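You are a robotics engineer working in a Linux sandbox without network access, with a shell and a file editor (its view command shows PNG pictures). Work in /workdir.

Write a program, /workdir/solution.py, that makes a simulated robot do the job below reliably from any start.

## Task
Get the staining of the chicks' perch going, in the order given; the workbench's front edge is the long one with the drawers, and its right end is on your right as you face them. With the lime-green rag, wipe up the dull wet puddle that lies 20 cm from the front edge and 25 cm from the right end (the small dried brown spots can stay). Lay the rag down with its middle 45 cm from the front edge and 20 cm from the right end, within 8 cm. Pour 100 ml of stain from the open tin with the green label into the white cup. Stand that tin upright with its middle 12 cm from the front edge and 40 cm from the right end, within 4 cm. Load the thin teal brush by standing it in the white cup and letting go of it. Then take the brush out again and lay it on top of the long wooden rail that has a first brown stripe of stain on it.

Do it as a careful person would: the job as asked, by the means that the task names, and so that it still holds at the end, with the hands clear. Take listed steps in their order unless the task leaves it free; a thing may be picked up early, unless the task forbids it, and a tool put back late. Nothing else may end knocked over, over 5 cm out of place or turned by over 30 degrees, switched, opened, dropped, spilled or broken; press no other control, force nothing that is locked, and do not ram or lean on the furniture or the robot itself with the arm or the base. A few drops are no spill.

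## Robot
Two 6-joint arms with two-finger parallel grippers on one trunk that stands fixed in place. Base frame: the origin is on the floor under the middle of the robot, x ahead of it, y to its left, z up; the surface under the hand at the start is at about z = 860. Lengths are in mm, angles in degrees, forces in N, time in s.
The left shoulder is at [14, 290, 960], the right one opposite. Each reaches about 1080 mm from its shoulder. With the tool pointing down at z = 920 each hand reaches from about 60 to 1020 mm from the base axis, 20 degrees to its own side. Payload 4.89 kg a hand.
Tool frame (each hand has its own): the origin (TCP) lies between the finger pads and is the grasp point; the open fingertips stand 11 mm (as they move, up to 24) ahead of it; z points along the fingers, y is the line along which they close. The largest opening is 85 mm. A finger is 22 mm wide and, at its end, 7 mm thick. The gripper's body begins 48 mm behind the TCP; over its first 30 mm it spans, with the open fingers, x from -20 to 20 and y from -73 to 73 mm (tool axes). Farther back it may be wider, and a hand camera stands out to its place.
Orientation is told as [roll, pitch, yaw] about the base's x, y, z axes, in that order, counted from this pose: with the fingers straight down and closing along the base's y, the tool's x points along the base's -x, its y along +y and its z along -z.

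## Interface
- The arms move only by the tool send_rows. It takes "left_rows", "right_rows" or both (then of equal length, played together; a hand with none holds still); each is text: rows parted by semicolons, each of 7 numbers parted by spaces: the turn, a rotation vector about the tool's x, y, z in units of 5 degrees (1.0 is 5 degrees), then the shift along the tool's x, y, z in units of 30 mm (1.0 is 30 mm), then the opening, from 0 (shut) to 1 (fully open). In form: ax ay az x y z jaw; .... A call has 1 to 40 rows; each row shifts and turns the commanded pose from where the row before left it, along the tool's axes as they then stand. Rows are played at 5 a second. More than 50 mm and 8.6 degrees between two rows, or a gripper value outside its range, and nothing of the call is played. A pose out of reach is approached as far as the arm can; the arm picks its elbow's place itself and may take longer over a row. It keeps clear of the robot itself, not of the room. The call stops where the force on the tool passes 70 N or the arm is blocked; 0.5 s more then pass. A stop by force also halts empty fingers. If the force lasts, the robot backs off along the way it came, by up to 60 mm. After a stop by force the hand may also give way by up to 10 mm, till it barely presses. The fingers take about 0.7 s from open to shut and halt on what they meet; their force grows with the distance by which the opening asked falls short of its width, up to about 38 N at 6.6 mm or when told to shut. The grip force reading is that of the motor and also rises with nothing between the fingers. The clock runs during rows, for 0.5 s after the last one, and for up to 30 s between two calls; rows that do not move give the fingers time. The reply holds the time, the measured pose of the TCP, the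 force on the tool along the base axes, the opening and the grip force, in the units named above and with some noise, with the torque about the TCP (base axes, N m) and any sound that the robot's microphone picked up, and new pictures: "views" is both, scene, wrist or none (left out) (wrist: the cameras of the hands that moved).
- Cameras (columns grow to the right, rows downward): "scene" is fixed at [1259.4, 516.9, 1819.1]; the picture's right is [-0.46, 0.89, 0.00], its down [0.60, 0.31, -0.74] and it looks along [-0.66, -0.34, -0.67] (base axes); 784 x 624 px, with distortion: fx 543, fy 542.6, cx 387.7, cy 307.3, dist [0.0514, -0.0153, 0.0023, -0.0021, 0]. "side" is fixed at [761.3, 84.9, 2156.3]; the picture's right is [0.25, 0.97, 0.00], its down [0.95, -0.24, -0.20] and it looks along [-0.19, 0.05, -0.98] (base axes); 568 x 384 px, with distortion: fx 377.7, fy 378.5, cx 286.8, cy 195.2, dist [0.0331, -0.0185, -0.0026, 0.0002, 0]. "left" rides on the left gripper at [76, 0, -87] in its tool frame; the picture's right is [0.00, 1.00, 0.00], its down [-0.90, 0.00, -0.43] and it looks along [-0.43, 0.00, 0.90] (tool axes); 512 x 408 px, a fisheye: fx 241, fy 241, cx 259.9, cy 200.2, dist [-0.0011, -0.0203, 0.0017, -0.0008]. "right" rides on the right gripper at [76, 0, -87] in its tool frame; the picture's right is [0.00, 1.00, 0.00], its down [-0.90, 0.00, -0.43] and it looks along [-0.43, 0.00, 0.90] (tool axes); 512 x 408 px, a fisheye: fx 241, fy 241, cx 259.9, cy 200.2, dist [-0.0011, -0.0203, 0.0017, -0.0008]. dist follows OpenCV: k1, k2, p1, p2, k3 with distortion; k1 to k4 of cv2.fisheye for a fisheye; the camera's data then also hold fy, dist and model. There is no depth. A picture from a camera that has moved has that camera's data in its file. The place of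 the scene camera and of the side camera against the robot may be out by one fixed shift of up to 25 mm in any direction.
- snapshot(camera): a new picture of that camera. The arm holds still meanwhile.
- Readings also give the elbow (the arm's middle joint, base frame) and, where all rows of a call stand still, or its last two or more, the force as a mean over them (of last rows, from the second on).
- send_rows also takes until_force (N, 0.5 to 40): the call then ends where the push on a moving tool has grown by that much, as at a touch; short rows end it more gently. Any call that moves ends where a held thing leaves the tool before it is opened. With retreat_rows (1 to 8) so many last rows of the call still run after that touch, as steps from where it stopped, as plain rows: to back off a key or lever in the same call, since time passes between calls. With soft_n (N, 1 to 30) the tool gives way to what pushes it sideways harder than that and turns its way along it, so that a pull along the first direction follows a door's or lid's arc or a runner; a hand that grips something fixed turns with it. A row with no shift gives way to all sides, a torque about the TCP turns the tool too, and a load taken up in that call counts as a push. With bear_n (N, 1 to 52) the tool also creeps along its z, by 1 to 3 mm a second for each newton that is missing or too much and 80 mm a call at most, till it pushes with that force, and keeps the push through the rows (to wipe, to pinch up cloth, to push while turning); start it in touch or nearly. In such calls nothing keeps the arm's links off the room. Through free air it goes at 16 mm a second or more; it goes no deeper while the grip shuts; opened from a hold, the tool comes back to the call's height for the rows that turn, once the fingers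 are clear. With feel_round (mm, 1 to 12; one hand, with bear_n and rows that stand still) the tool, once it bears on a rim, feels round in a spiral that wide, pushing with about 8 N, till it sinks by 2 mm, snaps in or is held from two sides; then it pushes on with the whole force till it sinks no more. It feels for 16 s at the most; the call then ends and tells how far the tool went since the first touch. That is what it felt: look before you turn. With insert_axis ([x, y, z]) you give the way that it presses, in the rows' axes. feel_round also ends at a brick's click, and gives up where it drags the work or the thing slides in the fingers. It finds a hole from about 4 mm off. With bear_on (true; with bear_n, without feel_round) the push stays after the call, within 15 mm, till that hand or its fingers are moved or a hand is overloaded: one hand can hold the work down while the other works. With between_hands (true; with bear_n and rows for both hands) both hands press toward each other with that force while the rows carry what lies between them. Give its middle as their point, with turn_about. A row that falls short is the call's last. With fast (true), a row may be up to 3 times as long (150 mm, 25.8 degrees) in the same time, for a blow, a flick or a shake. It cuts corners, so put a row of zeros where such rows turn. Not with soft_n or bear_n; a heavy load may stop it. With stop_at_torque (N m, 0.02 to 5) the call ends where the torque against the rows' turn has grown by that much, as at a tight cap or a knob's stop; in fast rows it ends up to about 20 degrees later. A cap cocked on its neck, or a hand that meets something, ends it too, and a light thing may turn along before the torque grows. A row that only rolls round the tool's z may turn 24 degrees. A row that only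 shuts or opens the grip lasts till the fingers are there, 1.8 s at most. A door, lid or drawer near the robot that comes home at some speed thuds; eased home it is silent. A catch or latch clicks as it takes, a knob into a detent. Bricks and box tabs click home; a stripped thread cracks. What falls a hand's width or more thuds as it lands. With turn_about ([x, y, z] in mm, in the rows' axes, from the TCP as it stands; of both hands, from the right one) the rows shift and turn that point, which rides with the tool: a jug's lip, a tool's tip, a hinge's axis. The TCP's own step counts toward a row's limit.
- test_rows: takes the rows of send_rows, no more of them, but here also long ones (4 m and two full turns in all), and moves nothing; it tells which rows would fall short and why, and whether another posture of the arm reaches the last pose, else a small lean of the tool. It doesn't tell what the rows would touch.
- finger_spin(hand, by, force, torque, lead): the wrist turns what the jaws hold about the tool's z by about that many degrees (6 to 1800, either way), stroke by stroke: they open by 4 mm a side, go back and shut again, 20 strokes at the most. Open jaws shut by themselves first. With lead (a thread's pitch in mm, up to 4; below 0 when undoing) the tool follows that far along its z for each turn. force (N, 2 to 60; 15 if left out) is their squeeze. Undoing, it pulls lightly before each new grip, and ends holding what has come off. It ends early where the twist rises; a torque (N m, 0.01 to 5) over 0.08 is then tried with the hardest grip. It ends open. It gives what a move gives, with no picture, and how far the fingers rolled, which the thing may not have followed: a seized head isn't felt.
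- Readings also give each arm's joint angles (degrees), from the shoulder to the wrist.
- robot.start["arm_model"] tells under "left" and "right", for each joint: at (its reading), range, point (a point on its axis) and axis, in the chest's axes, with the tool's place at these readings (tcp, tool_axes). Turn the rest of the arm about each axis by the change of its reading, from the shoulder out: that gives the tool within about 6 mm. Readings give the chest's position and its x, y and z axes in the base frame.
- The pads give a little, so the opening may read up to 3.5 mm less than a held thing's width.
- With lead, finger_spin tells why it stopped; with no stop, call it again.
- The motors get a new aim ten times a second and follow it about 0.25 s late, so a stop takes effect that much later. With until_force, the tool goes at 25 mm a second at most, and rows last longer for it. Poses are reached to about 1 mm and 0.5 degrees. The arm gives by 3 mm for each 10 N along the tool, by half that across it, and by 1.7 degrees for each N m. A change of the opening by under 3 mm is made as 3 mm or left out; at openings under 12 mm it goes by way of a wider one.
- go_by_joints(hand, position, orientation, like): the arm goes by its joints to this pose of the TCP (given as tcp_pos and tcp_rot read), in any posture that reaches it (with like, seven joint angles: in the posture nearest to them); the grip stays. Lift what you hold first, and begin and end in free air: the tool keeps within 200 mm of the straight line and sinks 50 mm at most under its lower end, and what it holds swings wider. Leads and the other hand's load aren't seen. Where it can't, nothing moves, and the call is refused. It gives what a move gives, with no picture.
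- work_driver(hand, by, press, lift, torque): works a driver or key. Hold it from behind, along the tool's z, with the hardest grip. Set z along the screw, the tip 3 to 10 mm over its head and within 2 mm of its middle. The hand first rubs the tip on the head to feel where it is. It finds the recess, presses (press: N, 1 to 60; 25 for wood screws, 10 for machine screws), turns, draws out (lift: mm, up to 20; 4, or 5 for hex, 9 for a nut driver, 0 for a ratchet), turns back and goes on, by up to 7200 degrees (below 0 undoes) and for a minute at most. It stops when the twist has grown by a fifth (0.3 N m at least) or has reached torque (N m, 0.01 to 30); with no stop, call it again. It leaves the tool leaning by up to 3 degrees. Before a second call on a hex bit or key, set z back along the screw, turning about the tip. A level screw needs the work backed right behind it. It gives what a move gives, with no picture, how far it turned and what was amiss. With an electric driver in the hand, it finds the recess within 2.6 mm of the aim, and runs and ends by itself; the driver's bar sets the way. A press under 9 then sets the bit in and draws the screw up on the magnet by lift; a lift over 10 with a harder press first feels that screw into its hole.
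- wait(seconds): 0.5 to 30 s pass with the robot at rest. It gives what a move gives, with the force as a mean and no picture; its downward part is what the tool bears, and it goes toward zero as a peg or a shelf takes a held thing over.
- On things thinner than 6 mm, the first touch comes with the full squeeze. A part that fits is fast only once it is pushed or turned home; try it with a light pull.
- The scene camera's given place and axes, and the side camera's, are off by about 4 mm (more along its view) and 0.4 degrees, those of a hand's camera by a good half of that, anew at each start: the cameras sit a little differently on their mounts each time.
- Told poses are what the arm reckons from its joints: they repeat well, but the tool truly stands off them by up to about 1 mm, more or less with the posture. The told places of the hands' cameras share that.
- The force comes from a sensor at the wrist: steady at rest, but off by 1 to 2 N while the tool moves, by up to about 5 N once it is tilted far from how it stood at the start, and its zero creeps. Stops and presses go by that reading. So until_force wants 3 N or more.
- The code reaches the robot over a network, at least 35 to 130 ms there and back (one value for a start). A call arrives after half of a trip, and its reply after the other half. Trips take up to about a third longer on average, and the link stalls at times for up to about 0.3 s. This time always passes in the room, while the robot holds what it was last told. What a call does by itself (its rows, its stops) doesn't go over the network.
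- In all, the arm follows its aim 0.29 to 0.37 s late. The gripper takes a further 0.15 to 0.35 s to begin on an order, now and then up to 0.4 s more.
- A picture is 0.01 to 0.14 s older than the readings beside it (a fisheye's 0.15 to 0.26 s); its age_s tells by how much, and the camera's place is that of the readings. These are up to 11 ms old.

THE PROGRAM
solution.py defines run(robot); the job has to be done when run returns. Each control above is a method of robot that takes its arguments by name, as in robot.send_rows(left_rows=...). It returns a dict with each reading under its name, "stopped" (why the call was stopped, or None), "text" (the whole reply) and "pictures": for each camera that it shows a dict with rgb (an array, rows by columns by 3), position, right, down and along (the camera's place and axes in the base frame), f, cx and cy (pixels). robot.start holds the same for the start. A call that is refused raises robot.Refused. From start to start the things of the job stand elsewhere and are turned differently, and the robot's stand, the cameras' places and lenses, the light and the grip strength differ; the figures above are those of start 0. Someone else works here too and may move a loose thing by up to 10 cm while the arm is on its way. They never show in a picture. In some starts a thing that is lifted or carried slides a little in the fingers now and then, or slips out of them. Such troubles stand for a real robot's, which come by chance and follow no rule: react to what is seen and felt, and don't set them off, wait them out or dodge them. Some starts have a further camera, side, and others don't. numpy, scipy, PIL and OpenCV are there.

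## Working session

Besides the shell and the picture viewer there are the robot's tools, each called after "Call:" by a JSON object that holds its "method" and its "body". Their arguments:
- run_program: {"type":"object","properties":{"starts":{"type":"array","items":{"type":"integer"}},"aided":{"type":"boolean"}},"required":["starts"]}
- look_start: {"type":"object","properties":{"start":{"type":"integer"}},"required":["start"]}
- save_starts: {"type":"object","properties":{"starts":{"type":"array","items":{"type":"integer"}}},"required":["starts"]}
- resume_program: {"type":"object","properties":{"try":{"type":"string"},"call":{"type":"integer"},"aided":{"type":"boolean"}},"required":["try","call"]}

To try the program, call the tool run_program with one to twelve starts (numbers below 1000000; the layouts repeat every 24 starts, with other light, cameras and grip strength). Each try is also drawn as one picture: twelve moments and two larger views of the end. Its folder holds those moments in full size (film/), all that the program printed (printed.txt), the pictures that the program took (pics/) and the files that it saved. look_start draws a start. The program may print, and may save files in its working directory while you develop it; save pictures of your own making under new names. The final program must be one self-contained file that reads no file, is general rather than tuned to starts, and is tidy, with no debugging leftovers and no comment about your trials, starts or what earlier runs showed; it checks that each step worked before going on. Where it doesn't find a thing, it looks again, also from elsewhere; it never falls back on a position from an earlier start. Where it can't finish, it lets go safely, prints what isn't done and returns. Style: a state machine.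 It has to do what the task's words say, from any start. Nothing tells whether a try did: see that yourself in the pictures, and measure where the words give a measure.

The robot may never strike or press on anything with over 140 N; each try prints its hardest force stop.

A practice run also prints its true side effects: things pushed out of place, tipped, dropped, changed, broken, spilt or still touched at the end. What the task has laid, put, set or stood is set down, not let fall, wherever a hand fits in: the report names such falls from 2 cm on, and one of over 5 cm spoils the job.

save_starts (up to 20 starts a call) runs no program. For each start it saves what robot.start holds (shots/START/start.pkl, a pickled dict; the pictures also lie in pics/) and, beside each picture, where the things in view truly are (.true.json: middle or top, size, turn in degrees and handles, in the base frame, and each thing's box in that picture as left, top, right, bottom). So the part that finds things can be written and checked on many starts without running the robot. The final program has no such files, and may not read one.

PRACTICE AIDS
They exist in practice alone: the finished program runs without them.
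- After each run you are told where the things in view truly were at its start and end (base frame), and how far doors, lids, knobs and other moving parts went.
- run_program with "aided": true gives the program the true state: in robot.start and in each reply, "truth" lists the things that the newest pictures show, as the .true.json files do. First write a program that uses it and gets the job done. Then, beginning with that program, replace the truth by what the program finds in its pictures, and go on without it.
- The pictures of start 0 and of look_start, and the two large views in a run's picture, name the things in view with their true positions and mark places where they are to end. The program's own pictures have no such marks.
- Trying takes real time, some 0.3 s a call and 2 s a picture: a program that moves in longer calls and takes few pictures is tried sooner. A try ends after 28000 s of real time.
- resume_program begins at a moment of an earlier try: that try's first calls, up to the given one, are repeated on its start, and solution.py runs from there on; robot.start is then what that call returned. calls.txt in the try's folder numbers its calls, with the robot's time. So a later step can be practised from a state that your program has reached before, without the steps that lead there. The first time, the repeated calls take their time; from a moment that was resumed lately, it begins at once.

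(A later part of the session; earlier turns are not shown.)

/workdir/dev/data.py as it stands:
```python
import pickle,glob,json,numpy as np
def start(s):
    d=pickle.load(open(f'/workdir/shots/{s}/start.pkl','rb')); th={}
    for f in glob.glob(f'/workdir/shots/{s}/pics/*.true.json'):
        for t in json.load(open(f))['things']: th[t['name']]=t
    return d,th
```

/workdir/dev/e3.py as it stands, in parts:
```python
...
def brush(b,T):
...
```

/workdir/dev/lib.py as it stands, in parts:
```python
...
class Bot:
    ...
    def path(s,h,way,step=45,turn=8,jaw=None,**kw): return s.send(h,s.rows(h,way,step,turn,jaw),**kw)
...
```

View /workdir/v/m1.png

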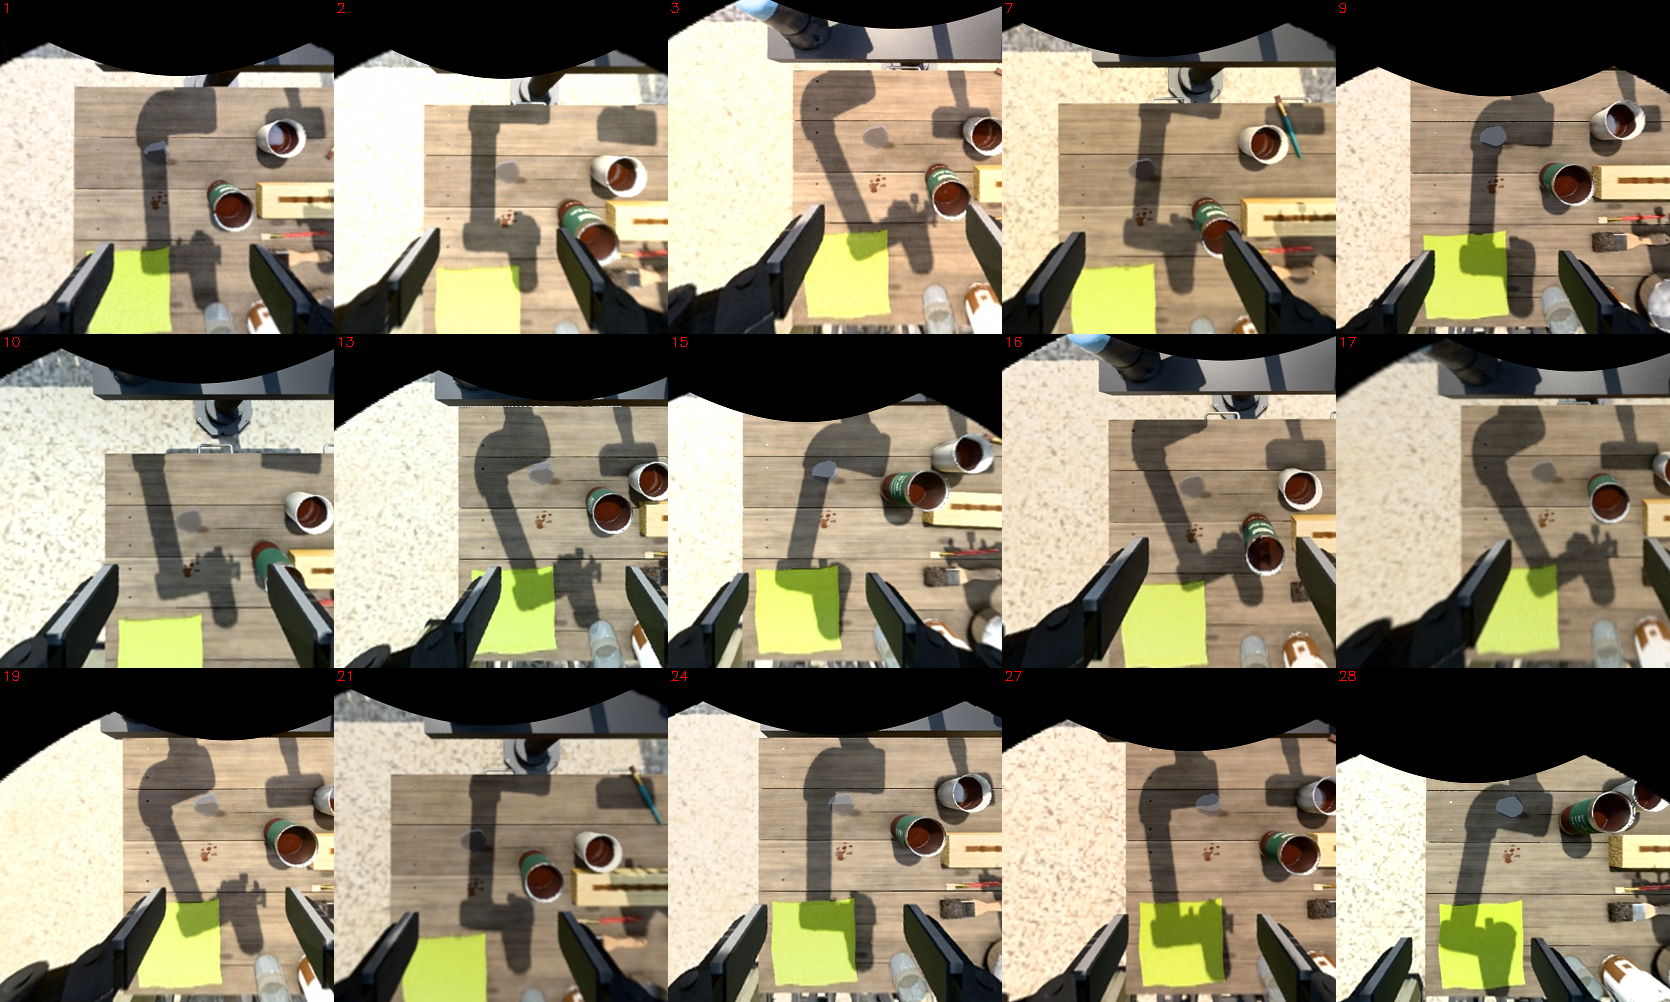

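```bash
cd /workdir; mkdir -p src; cat > src/1_head.py <<'E'
"""Get the staining of the perch going: wipe, lay the rag, pour, stand the tin, load the brush, lay it.

The right hand works the rag and the tin, the left hand watches the pour and works the brush.
Everything is found in the pictures of the two hand cameras. Lengths are in mm and angles in
degrees, in the robot's base frame unless a name says otherwise.
"""
from dataclasses import dataclass

import cv2
import numpy as np
from scipy.ndimage import gaussian_filter1d, maximum_filter
from scipy.optimize import brentq, least_squares
from scipy.spatial.transform import Rotation

# The task: places are (from the front edge, from the right end).
PUDDLE_PLACE = (200.0, 250.0)
RAG_PLACE = (450.0, 200.0)
TIN_PLACE = (120.0, 400.0)
POUR_ML = 100.0

# The things.
BENCH_Z = 860.0
BENCH_SIZE = (770.0, 1600.0)
TIN_HEIGHT, TIN_RIM, TIN_BORE, TIN_DEPTH = 116.0, 44.8, 41.5, 114.0
TIN_TOP = BENCH_Z + TIN_HEIGHT
CUP_TOP, CUP_RIM, CUP_BORE, CUP_TAPER = BENCH_Z + 72.0, 49.1, 46.0, 0.11
BRUSH_HEAD, BRUSH_HANDLE, BRUSH_RADIUS = 72.0, 127.0, 5.0
RAIL_TOP, RAIL_WIDTH = BENCH_Z + 38.0, 89.0

# The robot.
UP = np.array([0.0, 0.0, 1.0])
DOWN = np.diag([-1.0, 1.0, -1.0])
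CAMERA_IN_TOOL = np.array([76.0, 0.0, -87.0])
FINGERTIP = 24.0
TRAVEL_Z = BENCH_Z + 190.0


class Trouble(Exception):
    """A step did not work."""


# ---------------------------------------------------------------- geometry

def unit(v):
    return np.asarray(v, float) / np.linalg.norm(v)


def heading(angle):
    """Level unit vector(s) at this angle from the base's x."""
    a = np.radians(angle)
    return np.stack([np.cos(a), np.sin(a), np.zeros_like(a)], -1)


def bearing(v):
    return float(np.degrees(np.arctan2(v[1], v[0])))


def at_height(point, z):
    return np.array([point[0], point[1], z], float)


def apart(a, b):
    """Distance as seen from above."""
    return float(np.hypot(a[0] - b[0], a[1] - b[1]))


def turn(axis, angle):
    return Rotation.from_rotvec(unit(axis) * np.radians(angle)).as_matrix()


def tool_axes(z, x):
    """The tool's orientation with its fingers along z and its camera on the side of x."""
    z = unit(z)
    x = unit(x - z * np.dot(x, z))
    return np.column_stack([x, np.cross(z, x), z])


def camera_pose(position, axes=DOWN):
    """The tool's pose that puts its camera at this position."""
    return np.asarray(position, float) - axes @ CAMERA_IN_TOOL, axes


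@dataclass
class Bench:
    """The bench top, by its front right corner and the bearing of its right end."""
    corner: np.ndarray
    angle: float

    def point(self, place, z=BENCH_Z):
        return at_height(self.corner + place[0] * heading(self.angle) + place[1] * heading(self.angle + 90), z)

    def holds(self, points, margin=0.0):
        offset = points - self.corner
        back, left = offset @ heading(self.angle), offset @ heading(self.angle + 90)
        return ((back > -margin) & (back < BENCH_SIZE[0] + margin)
                & (left > -margin) & (left < BENCH_SIZE[1] + margin))


class View:
    """A picture of a hand's fisheye camera."""

    def __init__(self, picture):
        self.rgb = np.asarray(picture["rgb"], np.float32)
        self.position = np.array(picture["position"], float)
        self.axes = np.array([picture["right"], picture["down"], picture["along"]], float)
        self.focal = np.array([picture["f"], picture.get("fy", picture["f"])])
        self.centre = np.array([picture["cx"], picture["cy"]])
        self.lens = np.r_[np.array(picture["dist"], float)[3::-1], 1.0]

    def pixels(self, points):
        local = (points - self.position) @ self.axes.T
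        side = np.hypot(local[..., 0], local[..., 1]) + 1e-9
        angle = np.arctan2(side, local[..., 2])
        scale = angle * np.polyval(self.lens, angle ** 2) / side
        return local[..., :2] * scale[..., None] * self.focal + self.centre

    def rays(self, pixels):
        flat = (np.asarray(pixels, float) - self.centre) / self.focal
        bent = np.hypot(flat[..., 0], flat[..., 1]) + 1e-9
        angle = bent
        for _ in range(8):
            angle = bent / np.polyval(self.lens, angle ** 2)
        side = flat * (np.sin(angle) / bent)[..., None]
        return np.concatenate([side, np.cos(angle)[..., None]], -1) @ self.axes

    def shows(self, points):
        """Whether the points lie inside the picture and the lens's circle."""
        pixels = self.pixels(points)
        inside = ((pixels > 1) & (pixels < np.array(self.rgb.shape[1::-1]) - 2)).all(-1)
        return inside & (np.linalg.norm((pixels - self.centre) / self.focal, axis=-1) < 1.0)

    def colours(self, points):
        pixels = self.pixels(points).astype(np.float32).reshape(len(points), -1, 2)
        found = cv2.remap(self.rgb, pixels[..., 0], pixels[..., 1], cv2.INTER_LINEAR)
        return found.reshape(points.shape)

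    def plan(self, middle, half, step, angle=0.0):
        """The level plane through middle as seen from above: its points and their colours."""
        half = np.broadcast_to(half, 2)
        first, second = (np.arange(-h, h + step / 2, step) for h in half)
        points = (middle + first[:, None, None] * heading(angle) + second[None, :, None] * heading(angle + 90))
        return points, self.colours(points)


E
cat > src/2_see.py <<'E'
# ---------------------------------------------------------------- finding things

def coloured(rgb, hues, saturation, value):
    hue, sat, val = cv2.split(cv2.cvtColor(rgb, cv2.COLOR_RGB2HSV))
    return (hue > hues[0]) & (hue < hues[1]) & (sat > saturation) & (val > value)


def blobs(mask, least):
    """The mask's connected parts of at least so many pixels, the largest first."""
    count, labels, stats, _ = cv2.connectedComponentsWithStats(mask.astype(np.uint8))
    order = sorted(range(1, count), key=lambda k: -stats[k, cv2.CC_STAT_AREA])
    return [labels == k for k in order if stats[k, cv2.CC_STAT_AREA] >= least]


def peaks(profile, least):
    return np.flatnonzero((profile > least) & (profile >= maximum_filter(profile, 9)))


def line_strength(view, middle, half, angle):
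    """How well a straight change of colour runs along the second axis, for each place on the first."""
    points, rgb = view.plan(middle, half, 2.0, angle)
    shade = np.log(cv2.medianBlur(rgb.astype(np.uint8), 5) + 15.0)
    change = gaussian_filter1d(shade, 1.5, axis=0, order=1) * 3.8
    contrast = np.abs(change.mean(-1)) + 2 * np.abs(change[..., 0] - change[..., 2])
    seen = cv2.erode(view.shows(points).astype(np.uint8), np.ones((11, 1), np.uint8))
    return points[:, points.shape[1] // 2], np.percentile(contrast * seen, 30, axis=1)


def find_bench(view):
    """The right end is the outermost long line beside the camera, the front edge the innermost one before it."""
    below = at_height(view.position, BENCH_Z)
    ends = []
    for angle in np.arange(-12.0, 12.1, 0.5):
        places, strength = line_strength(view, below + [210, -60, 0], (300, 130), angle + 90)
        ends += [(places[k], angle, strength[k]) for k in peaks(strength, 0.15)[:1]]
    if not ends:
        return None
    outermost = min(place[1] for place, _, _ in ends)
    end, angle, _ = max((e for e in ends if e[0][1] < outermost + 15), key=lambda e: e[2])
    back, left = heading(angle), heading(angle + 90)
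    places, strength = line_strength(view, end - 200 * back + 200 * left, (220, 190), angle)
    fronts = peaks(strength, 0.15)
    if not len(fronts):
        return None
    return Bench(places[fronts[-1]] - 200 * left, float(angle))


def find_rag(view, bench):
    """The middle of what is lime green on the bench."""
    points, rgb = view.plan(bench.point((385, 500), BENCH_Z + 8), (440, 560), 4.0, bench.angle)
    lime = coloured(rgb, (54, 100), 0.35, 35) & view.shows(points)
    parts = blobs(cv2.morphologyEx(lime.astype(np.uint8), cv2.MORPH_OPEN, np.ones((3, 3), np.uint8)), 120)
    return points[parts[0]].mean(0) if parts else None


def wet_patch(view, middle):
    """The points round middle that are greyer and bluer than wood is in sun or shade."""
    points, rgb = view.plan(middle, 85, 2.0)
    shade = np.log(cv2.GaussianBlur(rgb, (0, 0), 1.0) + 10.0)
    blueness = shade[..., 2] - shade[..., 0]
    return points, blueness


def ring_scores(view, middle, half, step, edges):
    """For each centre round middle: how well the picture's edges follow the circles (radius, sign)."""
    reach = max(radius for radius, _ in edges) + 2 * step
    points, rgb = view.plan(middle, half + reach, step)
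    light = cv2.GaussianBlur(np.log(rgb.min(-1) + 25.0), (0, 0), max(0.7, 0.7 / step))
    slope = np.array(np.gradient(light, step)) * view.shows(points)
    slope /= np.hypot(*slope) + 0.04
    size = int(reach / step)
    offsets = np.mgrid[-size:size + 1, -size:size + 1] * step
    distance = np.hypot(*offsets) + 1e-9
    score = 0.0
    for radius, sign in edges:
        band = np.exp(-0.5 * ((distance - radius) / (0.6 * step)) ** 2)
        kernels = sign * offsets / distance * band / band.sum()
        score = score + sum(cv2.filter2D(s, -1, k) for s, k in zip(slope, kernels))
    inner = np.s_[size:-size, size:-size]
    return points[inner], score[inner]


def find_rim(view, near, half, edges, accept):
    """The centre of the best fitting rim round near that holds stain and that accept agrees to."""
    points, score = ring_scores(view, near, half, 2.0, edges)
    tops = np.argwhere((score >= maximum_filter(score, 11)) & (score > 0.3))
    for index in sorted(map(tuple, tops), key=lambda k: -score[k])[:6]:
        fine_points, fine = ring_scores(view, points[index], 4, 0.5, edges)
        centre = fine_points.reshape(-1, 3)[fine.argmax()]
        inside, rgb = view.plan(centre, 38, 2.0)
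        mouth = rgb[np.linalg.norm(inside - centre, axis=-1) < 38]
        stained = (mouth[:, 1] < 0.7 * mouth[:, 0]) | (mouth.max(-1) < 40)
        if fine.max() > 0.45 and stained.mean() > 0.12 and accept(centre):
            return centre
    return None


def has_green_label(view, centre):
    """Whether the wall under this rim shows green on the camera's side."""
    facing = bearing(view.position - centre) + np.arange(-50, 51, 5.0)
    wall = centre + 42 * heading(facing)[:, None] - np.arange(25, 65, 2.0)[:, None] * UP
    return coloured(view.colours(wall), (105, 178), 0.2, 15).mean() > 0.25


def find_tin(view, near, half):
    """The centre of the tin's rim; the label must show unless the camera is right above it."""
    def accept(centre):
        return apart(view.position, centre) < 75 or has_green_label(view, centre)
    return find_rim(view, at_height(near, TIN_TOP), half, [(TIN_RIM + 0.4, -1), (TIN_BORE - 1.0, 1)], accept)


def find_cup(view, near, half):
    """The centre of the cup's rim, told from other rims by the white band inside it."""
    def accept(centre):
        far = bearing(centre - view.position) + np.arange(-80, 81, 5.0)
        band = view.colours(cup_wall(centre, far, np.array([CUP_TOP - 7.0])))[:, 0]
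        white = (band.min(-1) > 0.7 * band.max(-1)) & (band.min(-1) > 45)
        return white.mean() > 0.6 and not has_green_label(view, centre)
    return find_rim(view, at_height(near, CUP_TOP), half, [(CUP_RIM + 0.2, -1)], accept)


def cup_bore(z):
    return CUP_BORE - CUP_TAPER * (CUP_TOP - z)


def cup_wall(centre, bearings, heights):
    """Points on the cup's inner wall, by bearing and height."""
    heights = np.broadcast_to(heights, (len(bearings), np.shape(heights)[-1]))[..., None]
    return at_height(centre, 0) + heading(bearings)[:, None] * cup_bore(heights) + heights * UP


def teal(rgb):
    return coloured(rgb, (166, 204), 0.4, 30)


def find_lying_brush(view, bench, z):
    """Where the teal handle meets the ferrule and the way to the bristles, for a brush that lies at height z."""
    points, rgb = view.plan(at_height(view.position, z), 450, 1.5)
    mask = teal(rgb) & view.shows(points) & bench.holds(points, 40)
    for part in blobs(cv2.morphologyEx(mask.astype(np.uint8), cv2.MORPH_CLOSE, np.ones((5, 5), np.uint8)), 120):
        spots = points[part]
        middle = spots.mean(0)
        way = np.linalg.svd(spots - middle, full_matrices=False)[2][0]
        along, across = (spots - middle) @ way, (spots - middle) @ np.cross(UP, way)
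        if not (0.7 * BRUSH_HANDLE < np.ptp(along) < 1.25 * BRUSH_HANDLE and across.std() < 5):
            continue
        ends = [(middle + way * along.max(), way), (middle + way * along.min(), -way)]
        gold = [coloured(view.plan(end + 22 * out, (16, 2), 1.0, bearing(out))[1], (28, 62), 0.42, 30).mean()
                for end, out in ends]
        thickness = [np.mean(along > along.max() - 40), np.mean(along < along.min() + 40)]
        return ends[int(np.argmax(np.array(gold) + 4 * np.array(thickness)))]
    return None


def find_rail(view, near):
    """The middle and the direction of a long, pale band of the rail's width with a brown stripe along it."""
    best, step = (0.15, None), 3.0
    for angle in np.arange(0.0, 180.0, 2.0):
        points, rgb = view.plan(at_height(near, RAIL_TOP), (480, 300), step, angle)
        shade = np.log(rgb + 15.0)
        pale = cv2.blur(2 * shade[..., 1] - shade[..., 2], (3, 1))
        seen = view.shows(points)

        def beside(image, offset):
            return np.roll(image, -round(offset / step), axis=1)

        sides = [np.clip(beside(pale, s * (RAIL_WIDTH / 2 - 9)) - beside(pale, s * (RAIL_WIDTH / 2 + 15)), -0.4, 0.4)
                 * beside(seen, s * (RAIL_WIDTH / 2 + 15)) for s in (-1, 1)]
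        redness = shade[..., 0] - shade[..., 1]
        stripe = np.clip(redness - (beside(redness, -27) + beside(redness, 27)) / 2, 0, 0.2)
        score = cv2.blur(np.minimum(*sides) + 0.5 * stripe, (3, int(720 / step)), borderType=cv2.BORDER_CONSTANT)
        if score.max() > best[0]:
            best = score.max(), (points.reshape(-1, 3)[score.argmax()], heading(angle))
    return best[1]


E
cat > dev/t1.py <<'E'
import sys,time; sys.path.insert(0,'dev')
from data import *
exec(open('src/1_head.py').read()+open('src/2_see.py').read())
np.set_printoptions(precision=1,suppress=True,linewidth=200)
def err(a,b): return 'None' if a is None else str(np.round(a[:2]-np.array(b[:2]),1))
tt=np.zeros(6)
for s in range(40):
    d,th=start(s); R=View(d['pictures']['right']); L=View(d['pictures']['left']); w=th['workbench']['top']; B=Bench(np.array([w[0]-385,w[1]-800,860.]),0.)
    t=[time.time()]; b=find_bench(R); t.append(time.time()); rag=find_rag(R,B); t.append(time.time())
    tin=[find_tin(v,B.point((300,550)),350) for v in(R,L)]; t.append(time.time()); cup=[find_cup(v,B.point((300,550)),350) for v in(R,L)]; t.append(time.time())
    br=find_lying_brush(L,B,865); t.append(time.time()); ra=find_rail(L,B.point((330,900))); t.append(time.time()); tt+=np.diff(t)
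    T=th['teal brush']; a=heading(T['yaw']); c=np.array(T['centre']); TR=th['long perch rail']
    print(s,'bench',b and (err(b.corner,B.corner),b.angle),'rag',err(rag,th['microfibre rag']['centre']),'tin',*[err(x,th['open stain tin']['centre']) for x in tin],'cup',*[err(x,th['stain cup']['centre']) for x in cup],
      'br',br and ('%.1f %.1f %.1f'%((br[0]-c)@a,(br[0]-c)@np.cross(UP,a),(bearing(br[1])-T['yaw']+180)%360-180)),'rail',ra and (err(ra[0],TR['centre']),round(bearing(ra[1])-TR['yaw']%180)))
print(tt/40)
E
python3 dev/t1.py
```

```text
0 bench ('[312.4  -2.2]', 0.5) rag [-2.1  0.4] tin [-1.4 -4.9] [-2.4  1.1] cup [-1.1 -3.6] [-2.6 -1.6] br 36.1 0.8 -0.2 rail ('[-9. -3.]', 0)
1 bench ('[305.2  -0.1]', -0.5) rag [ 3.4 19.9] tin [-2.4 -0.4] [ 0.1 -2.4] cup [-1.1 -0.1] [ 1.4 -1.1] br 34.5 0.4 0.4 rail ('[-6. 12.]', 0)
2 bench ('[313.5  -3.3]', 0.5) rag [-92.7   3.4] tin [ 1.1 -2.4] [-3.4 -0.4] cup None [-4.6 -1.1] br 32.3 -3.3 0.3 rail ('[ -6. -15.]', 0)
3 bench ('[304.4   1.9]', -0.5) rag [-5.8  5.6] tin [-4.4 -0.4] [-1.4 -2.9] cup [-2.6 -0.6] [-3.6 -3.6] br -97.1 -3.4 -178.5 rail ('[ -9. -15.]', 0)
4 bench ('[310.3   1.7]', 0.0) rag [-4.3 -0.4] tin [-0.9 -3.9] [0.6 3.6] cup [ 0.4 -3.6] [-1.1  1.9] br 34.1 3.0 0.6 rail ('[-6. 12.]', 0)
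5 bench ('[310.6   2. ]', 0.0) rag [-2.   9.2] tin [-1.4 -2.4] [-1.9  1.6] cup [-0.6 -0.6] [-3.1 -0.6] br 29.5 -1.7 0.0 rail ('[-9. 12.]', 0)
6 bench ('[458.5  -0.3]', 1.0) rag [-7.5 -0.8] tin [-2.4 -7.9] [-2.4  2.6] cup [-0.1 -7.1] [-1.6 -0.1] br 22.0 0.1 -0.2 rail ('[ -6. -30.]', 0)
7 bench ('[148.3  -2.6]', 0.0) rag [-6.3 -0.3] tin [-4.4 -0.9] [-4.9 -1.9] cup [-3.6 -2.6] [-2.6 -0.6] br 35.6 -1.3 -0.6 rail ('[ -9. -24.]', 0)
8 bench ('[147.8  -0.1]', -0.5) rag [ 1.5 -1.6] tin [0.6 0.6] [-4.4  2.6] cup [0.4 2.4] [-3.6  0.9] br 35.4 -2.6 0.7 rail ('[-12. -21.]', 0)
9 bench ('[457.8   1.2]', 0.0) rag [-0.9  7.1] tin [-0.9 -0.4] [-5.4  2.6] cup [-0.1  0.9] [-0.1  1.4] br 32.3 -0.5 0.8 rail ('[ -6. -21.]', 0)
10 bench ('[146.2  -6.4]', -0.5) rag [-8.7 -3.8] tin None [-4.9  5.1] cup [-4.1 -3.1] [-1.6 -0.1] br 35.8 1.9 0.0 rail ('[-12. -21.]', 0)
11 bench ('[309.5  -3.2]', 0.0) rag [ 7.2 21. ] tin [-0.4 -3.9] [-1.4  6.6] cup [ 0.4 -5.1] [-0.1  3.4] br 28.7 -0.3 0.3 rail ('[ -6. -18.]', 0)
12 bench ('[462.4   1.7]', 0.5) rag [-4.7 25. ] tin [2.1 2.1] [-4.9  0.1] cup None [-3.1 -3.1] br 36.7 3.6 -0.7 rail ('[-12.  -6.]', 0)
13 bench ('[313.    3.4]', -0.5) rag [ 5.7 28.4] tin [ 2.1 -0.4] [-4.4  0.6] cup [ 3.4 -1.6] [-2.6 -2.6] br 35.8 4.2 0.9 rail ('[-9.  9.]', 0)
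14 bench ('[-1.6 -0.3]', 0.0) rag [-3.5  4.5] tin [-0.4  0.6] [-5.4  1.1] cup [-2.1  0.4] [-4.6 -1.1] br 36.4 3.6 -0.0 rail ('[-12.1  20.8]', 0)
15 bench ('[309.9   2.8]', -1.0) rag [-3.7  2.3] tin [ 2.1 -2.4] [0.6 0.6] cup None [ 2.9 -0.6] br 30.3 2.4 -0.5 rail ('[-0.6 14.5]', 0)
16 bench ('[146.6  -2.5]', 0.5) rag [-5.3  6.1] tin [-7.9 -0.4] [-3.9  4.1] cup [-7.6 -0.6] [-2.1  0.4] br 35.2 -0.2 1.0 rail ('[-12.   0.]', 0)
17 bench ('[306.5   5.3]', -0.5) rag [ 6.9 25.9] tin [-2.4  2.1] [-2.9  1.1] cup [-2.6 -0.6] [-3.6 -1.1] br 37.6 0.6 -0.3 rail ('[-9. 12.]', 0)
18 bench ('[311.2  -6.8]', 0.0) rag [14.3 21.7] tin None [4.6 8.1] cup None [3.9 1.9] br 32.7 3.3 0.0 rail ('[-3.  9.]', 0)
19 bench ('[308.3  -2.8]', 0.0) rag [ 3.6 17.6] tin [-1.9 -2.9] [-3.4  2.6] cup [-2.6  0.4] None br 26.8 -1.5 0.6 rail ('[-12. -12.]', 0)
20 bench ('[309.4  -3.5]', 0.5) rag [ 4.9 14.1] tin [-3.9  1.1] [-2.4  3.1] cup [-4.6  1.4] [-3.1  0.9] br 30.2 -3.7 -0.9 rail ('[ -6. -30.]', 0)
21 bench ('[154.9  -1. ]', 0.0) rag [4.3 0.7] tin [ 0.6 -4.9] [ 0.1 -1.4] cup [ 1.4 -8.1] [-1.1 -1.1] br 33.7 -0.4 0.2 rail ('[-9.  9.]', 0)
22 bench ('[306.8   1.2]', 0.0) rag [ 0.2 18.4] tin [-3.4  0.6] [-0.9  6.6] cup [-2.6  0.9] [0.9 1.9] br 30.7 3.6 2.1 rail ('[ 0. 22.]', -1)
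23 bench ('[305.1  -1.6]', -0.5) rag [-4.   2.9] tin [-3.4 -0.4] [-0.4 -0.9] cup [-4.6  1.9] [-0.6 -2.1] br 34.8 -0.3 -0.5 rail ('[ -6.4 -29.6]', 0)
24 bench ('[306.9   1. ]', 0.0) rag [-7.5  1.4] tin [-4.4 -1.9] [-3.4  5.1] cup [-3.6 -0.1] [-3.1  2.9] br 34.0 -4.7 0.3 rail ('[ -9. -18.]', 0)
25 bench ('[308.3   3.4]', 0.0) rag [-3.  10.7] tin [-2.9  0.6] [-3.4  2.1] cup [-2.6  0.4] [-2.1  2.4] br 30.3 2.1 -0.1 rail ('[-6. 21.]', 0)
26 bench ('[ 1.2 -2.8]', 0.5) rag [-5.5 -0.5] tin [-3.4 -3.4] None cup [-2.6 -4.1] [-2.1 -0.6] br 30.9 1.4 -0.2 rail ('[ -9. -24.]', 0)
27 bench ('[309.2  -0.8]', 0.5) rag [-4.6  1.2] tin [-3.4 -2.9] [-0.4 -0.4] cup [-3.1 -1.1] [-0.1 -2.6] br 34.2 3.4 1.7 rail ('[-6.  3.]', 0)
28 bench ('[461.   -2.7]', 0.0) rag [ 4.5 -3.2] tin [ 5.1 -1.4] [0.6 3.1] cup None [2.4 0.4] br 35.3 -4.3 -0.4 rail ('[ -3. -24.]', 0)
29 bench ('[-0.6  7.3]', -0.5) rag [-4.  10.6] tin [-5.9 -0.9] [ 2.1 -0.4] cup [-4.1 -3.1] [-0.1 -2.1] br 31.7 -0.9 0.7 rail ('[-6.  9.]', 0)
30 bench ('[456.4  -1. ]', 0.5) rag [-7.1 -4.8] tin [-1.4 -7.9] [-0.9  0.1] cup None [ 1.4 -2.1] br 32.1 4.2 -0.1 rail ('[ -3. -27.]', 0)
31 bench ('[ 1.8 -0.6]', 1.0) rag [-16.    0.7] tin [-7.9 -3.9] None cup [-3.6 -4.6] [-2.1 -0.1] br 33.5 -0.3 -0.3 rail ('[-12.   9.]', 0)
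32 bench ('[309.4  -2.9]', 0.0) rag [-8.8 -3.6] tin [-2.4 -6.4] [-4.9 -3.9] cup [-1.6 -6.6] [-3.6 -1.1] br 32.7 1.4 1.2 rail ('[-12. -24.]', 0)
33 bench ('[303.3   3.5]', -0.5) rag [-9.6 18.1] tin [-4.4 -2.4] [-0.9  1.1] cup [-2.6 -1.6] [-0.6  0.4] br 37.4 0.8 -0.2 rail ('[ -6. -24.]', 0)
34 bench ('[313.   -3.7]', 0.0) rag [ 0.8 -3.3] tin [ 1.6 -1.9] [-6.9  0.1] cup [-0.6 -0.6] [-2.1 -0.1] br 33.8 2.6 -0.3 rail ('[-12.  -3.]', 0)
35 bench ('[308.   -1.2]', 0.0) rag [ 3.4 23.3] tin [-2.9  0.1] [-3.9  2.6] cup [-2.1 -1.1] [-4.6 -2.6] br 39.3 -1.6 0.6 rail ('[-15.  -6.]', 0)
36 bench ('[308.8   4.2]', 0.0) rag [-4.1  9.8] tin [-1.9 -1.4] [-0.9  0.6] cup [-0.1 -0.6] [-0.6 -1.1] br 34.7 1.1 -0.1 rail ('[ -6. -24.]', 0)
37 bench ('[310.2  -0.1]', 0.5) rag [-4.3  9.8] tin [-3.9 -4.4] [-1.9  1.1] cup [-2.6 -7.6] [-2.6 -0.1] br 35.5 -4.2 0.0 rail ('[-6. 15.]', 0)
38 bench ('[150.   -1.2]', -0.5) rag [0.6 4.1] tin [ 0.6 -2.4] None cup [ 1.4 -2.6] [-4.1  3.9] br 32.4 -0.2 -0.2 rail ('[-14.8  17.6]', 0)
39 bench ('[305.3   4. ]', -0.5) rag [-11.8   1.4] tin [-0.4 -5.4] [-3.9  6.6] cup None [-2.1  1.9] br 32.2 -2.3 -0.2 rail ('[-9.7 11.8]', 0)
[0.5 0.  0.2 0.2 0.1 1. ]
```

```bash
cd /workdir && ls -la . dev src && cat src/1_head.py
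```

```text
.:
total 52
drwxr-xr-x  9 agent agent  4096 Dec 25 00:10 .
drwxr-xr-x 22 root  root   4096 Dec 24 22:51 ..
drwxr-xr-x  2 agent agent  4096 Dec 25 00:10 dev
drwxr-xr-x  2 agent agent  4096 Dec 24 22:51 pics
drwxr-xr-x  8 agent agent  4096 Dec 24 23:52 runs
drwxr-xr-x 42 agent agent  4096 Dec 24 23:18 shots
-rw-r--r--  1 agent agent 12348 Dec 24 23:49 solution.py
drwxr-xr-x  2 agent agent  4096 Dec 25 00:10 src
drwxr-xr-x  3 agent agent  4096 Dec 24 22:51 start0
drwxr-xr-x  2 agent agent  4096 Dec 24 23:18 v

dev:
total 76
drwxr-xr-x 2 agent agent 4096 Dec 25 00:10 .
drwxr-xr-x 9 agent agent 4096 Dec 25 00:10 ..
-rw-r--r-- 1 agent agent  909 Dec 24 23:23 a1.py
-rw-r--r-- 1 agent agent  498 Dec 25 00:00 a2.py
-rw-r--r-- 1 agent agent 1712 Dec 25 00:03 a3.py
-rw-r--r-- 1 agent agent 1773 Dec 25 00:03 a4.py
-rw-r--r-- 1 agent agent 2677 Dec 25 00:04 a5.py
-rw-r--r-- 1 agent agent  262 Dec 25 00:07 data.py
-rw-r--r-- 1 agent agent 1353 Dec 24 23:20 e1.py
-rw-r--r-- 1 agent agent 2013 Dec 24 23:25 e2.py
-rw-r--r-- 1 agent agent 6524 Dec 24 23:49 e3.py
-rw-r--r-- 1 agent agent 5824 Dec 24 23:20 lib.py
-rwxr-xr-x 1 agent agent   62 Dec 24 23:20 mk.sh
-rw-r--r-- 1 agent agent  723 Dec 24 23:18 montage.py
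-rw-r--r-- 1 agent agent  765 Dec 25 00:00 show.py
-rw-r--r-- 1 agent agent 1374 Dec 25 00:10 t1.py
-rw-r--r-- 1 agent agent  557 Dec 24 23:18 table.py

src:
total 28
drwxr-xr-x 2 agent agent 4096 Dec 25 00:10 .
drwxr-xr-x 9 agent agent 4096 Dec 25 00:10 ..
-rw-r--r-- 1 agent agent 5239 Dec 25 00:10 1_head.py
-rw-r--r-- 1 agent agent 8640 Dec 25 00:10 2_see.py
"""Get the staining of the perch going: wipe, lay the rag, pour, stand the tin, load the brush, lay it.

The right hand works the rag and the tin, the left hand watches the pour and works the brush.
Everything is found in the pictures of the two hand cameras. Lengths are in mm and angles in
degrees, in the robot's base frame unless a name says otherwise.
"""
from dataclasses import dataclass

import cv2
import numpy as np
from scipy.ndimage import gaussian_filter1d, maximum_filter
from scipy.optimize import brentq, least_squares
from scipy.spatial.transform import Rotation

# The task: places are (from the front edge, from the right end).
PUDDLE_PLACE = (200.0, 250.0)
RAG_PLACE = (450.0, 200.0)
TIN_PLACE = (120.0, 400.0)
POUR_ML = 100.0

# The things.
BENCH_Z = 860.0
BENCH_SIZE = (770.0, 1600.0)
TIN_HEIGHT, TIN_RIM, TIN_BORE, TIN_DEPTH = 116.0, 44.8, 41.5, 114.0
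TIN_TOP = BENCH_Z + TIN_HEIGHT
CUP_TOP, CUP_RIM, CUP_BORE, CUP_TAPER = BENCH_Z + 72.0, 49.1, 46.0, 0.11
BRUSH_HEAD, BRUSH_HANDLE, BRUSH_RADIUS = 72.0, 127.0, 5.0
RAIL_TOP, RAIL_WIDTH = BENCH_Z + 38.0, 89.0

# The robot.
UP = np.array([0.0, 0.0, 1.0])
DOWN = np.diag([-1.0, 1.0, -1.0])
CAMERA_IN_TOOL = np.array([76.0, 0.0, -87.0])
FINGERTIP = 24.0
TRAVEL_Z = BENCH_Z + 190.0


class Trouble(Exception):
    """A step did not work."""


# ---------------------------------------------------------------- geometry

def unit(v):
    return np.asarray(v, float) / np.linalg.norm(v)


def heading(angle):
    """Level unit vector(s) at this angle from the base's x."""
    a = np.radians(angle)
    return np.stack([np.cos(a), np.sin(a), np.zeros_like(a)], -1)


def bearing(v):
    return float(np.degrees(np.arctan2(v[1], v[0])))


def at_height(point, z):
    return np.array([point[0], point[1], z], float)


def apart(a, b):
    """Distance as seen from above."""
    return float(np.hypot(a[0] - b[0], a[1] - b[1]))


def turn(axis, angle):
    return Rotation.from_rotvec(unit(axis) * np.radians(angle)).as_matrix()


def tool_axes(z, x):
    """The tool's orientation with its fingers along z and its camera on the side of x."""
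    z = unit(z)
    x = unit(x - z * np.dot(x, z))
    return np.column_stack([x, np.cross(z, x), z])


def camera_pose(position, axes=DOWN):
    """The tool's pose that puts its camera at this position."""
    return np.asarray(position, float) - axes @ CAMERA_IN_TOOL, axes


@dataclass
class Bench:
    """The bench top, by its front right corner and the bearing of its right end."""
    corner: np.ndarray
    angle: float

    def point(self, place, z=BENCH_Z):
        return at_height(self.corner + place[0] * heading(self.angle) + place[1] * heading(self.angle + 90), z)

    def holds(self, points, margin=0.0):
        offset = points - self.corner
        back, left = offset @ heading(self.angle), offset @ heading(self.angle + 90)
        return ((back > -margin) & (back < BENCH_SIZE[0] + margin)
                & (left > -margin) & (left < BENCH_SIZE[1] + margin))


class View:
    """A picture of a hand's fisheye camera."""

    def __init__(self, picture):
        self.rgb = np.asarray(picture["rgb"], np.float32)
        self.position = np.array(picture["position"], float)
        self.axes = np.array([picture["right"], picture["down"], picture["along"]], float)
        self.focal = np.array([picture["f"], picture.get("fy", picture["f"])])
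        self.centre = np.array([picture["cx"], picture["cy"]])
        self.lens = np.r_[np.array(picture["dist"], float)[3::-1], 1.0]

    def pixels(self, points):
        local = (points - self.position) @ self.axes.T
        side = np.hypot(local[..., 0], local[..., 1]) + 1e-9
        angle = np.arctan2(side, local[..., 2])
        scale = angle * np.polyval(self.lens, angle ** 2) / side
        return local[..., :2] * scale[..., None] * self.focal + self.centre

    def rays(self, pixels):
        flat = (np.asarray(pixels, float) - self.centre) / self.focal
        bent = np.hypot(flat[..., 0], flat[..., 1]) + 1e-9
        angle = bent
        for _ in range(8):
            angle = bent / np.polyval(self.lens, angle ** 2)
        side = flat * (np.sin(angle) / bent)[..., None]
        return np.concatenate([side, np.cos(angle)[..., None]], -1) @ self.axes

    def shows(self, points):
        """Whether the points lie inside the picture and the lens's circle."""
        pixels = self.pixels(points)
        inside = ((pixels > 1) & (pixels < np.array(self.rgb.shape[1::-1]) - 2)).all(-1)
        return inside & (np.linalg.norm((pixels - self.centre) / self.focal, axis=-1) < 1.0)

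    def colours(self, points):
        pixels = self.pixels(points).astype(np.float32).reshape(len(points), -1, 2)
        found = cv2.remap(self.rgb, pixels[..., 0], pixels[..., 1], cv2.INTER_LINEAR)
        return found.reshape(points.shape)

    def plan(self, middle, half, step, angle=0.0):
        """The level plane through middle as seen from above: its points and their colours."""
        half = np.broadcast_to(half, 2)
        first, second = (np.arange(-h, h + step / 2, step) for h in half)
        points = (middle + first[:, None, None] * heading(angle) + second[None, :, None] * heading(angle + 90))
        return points, self.colours(points)
```

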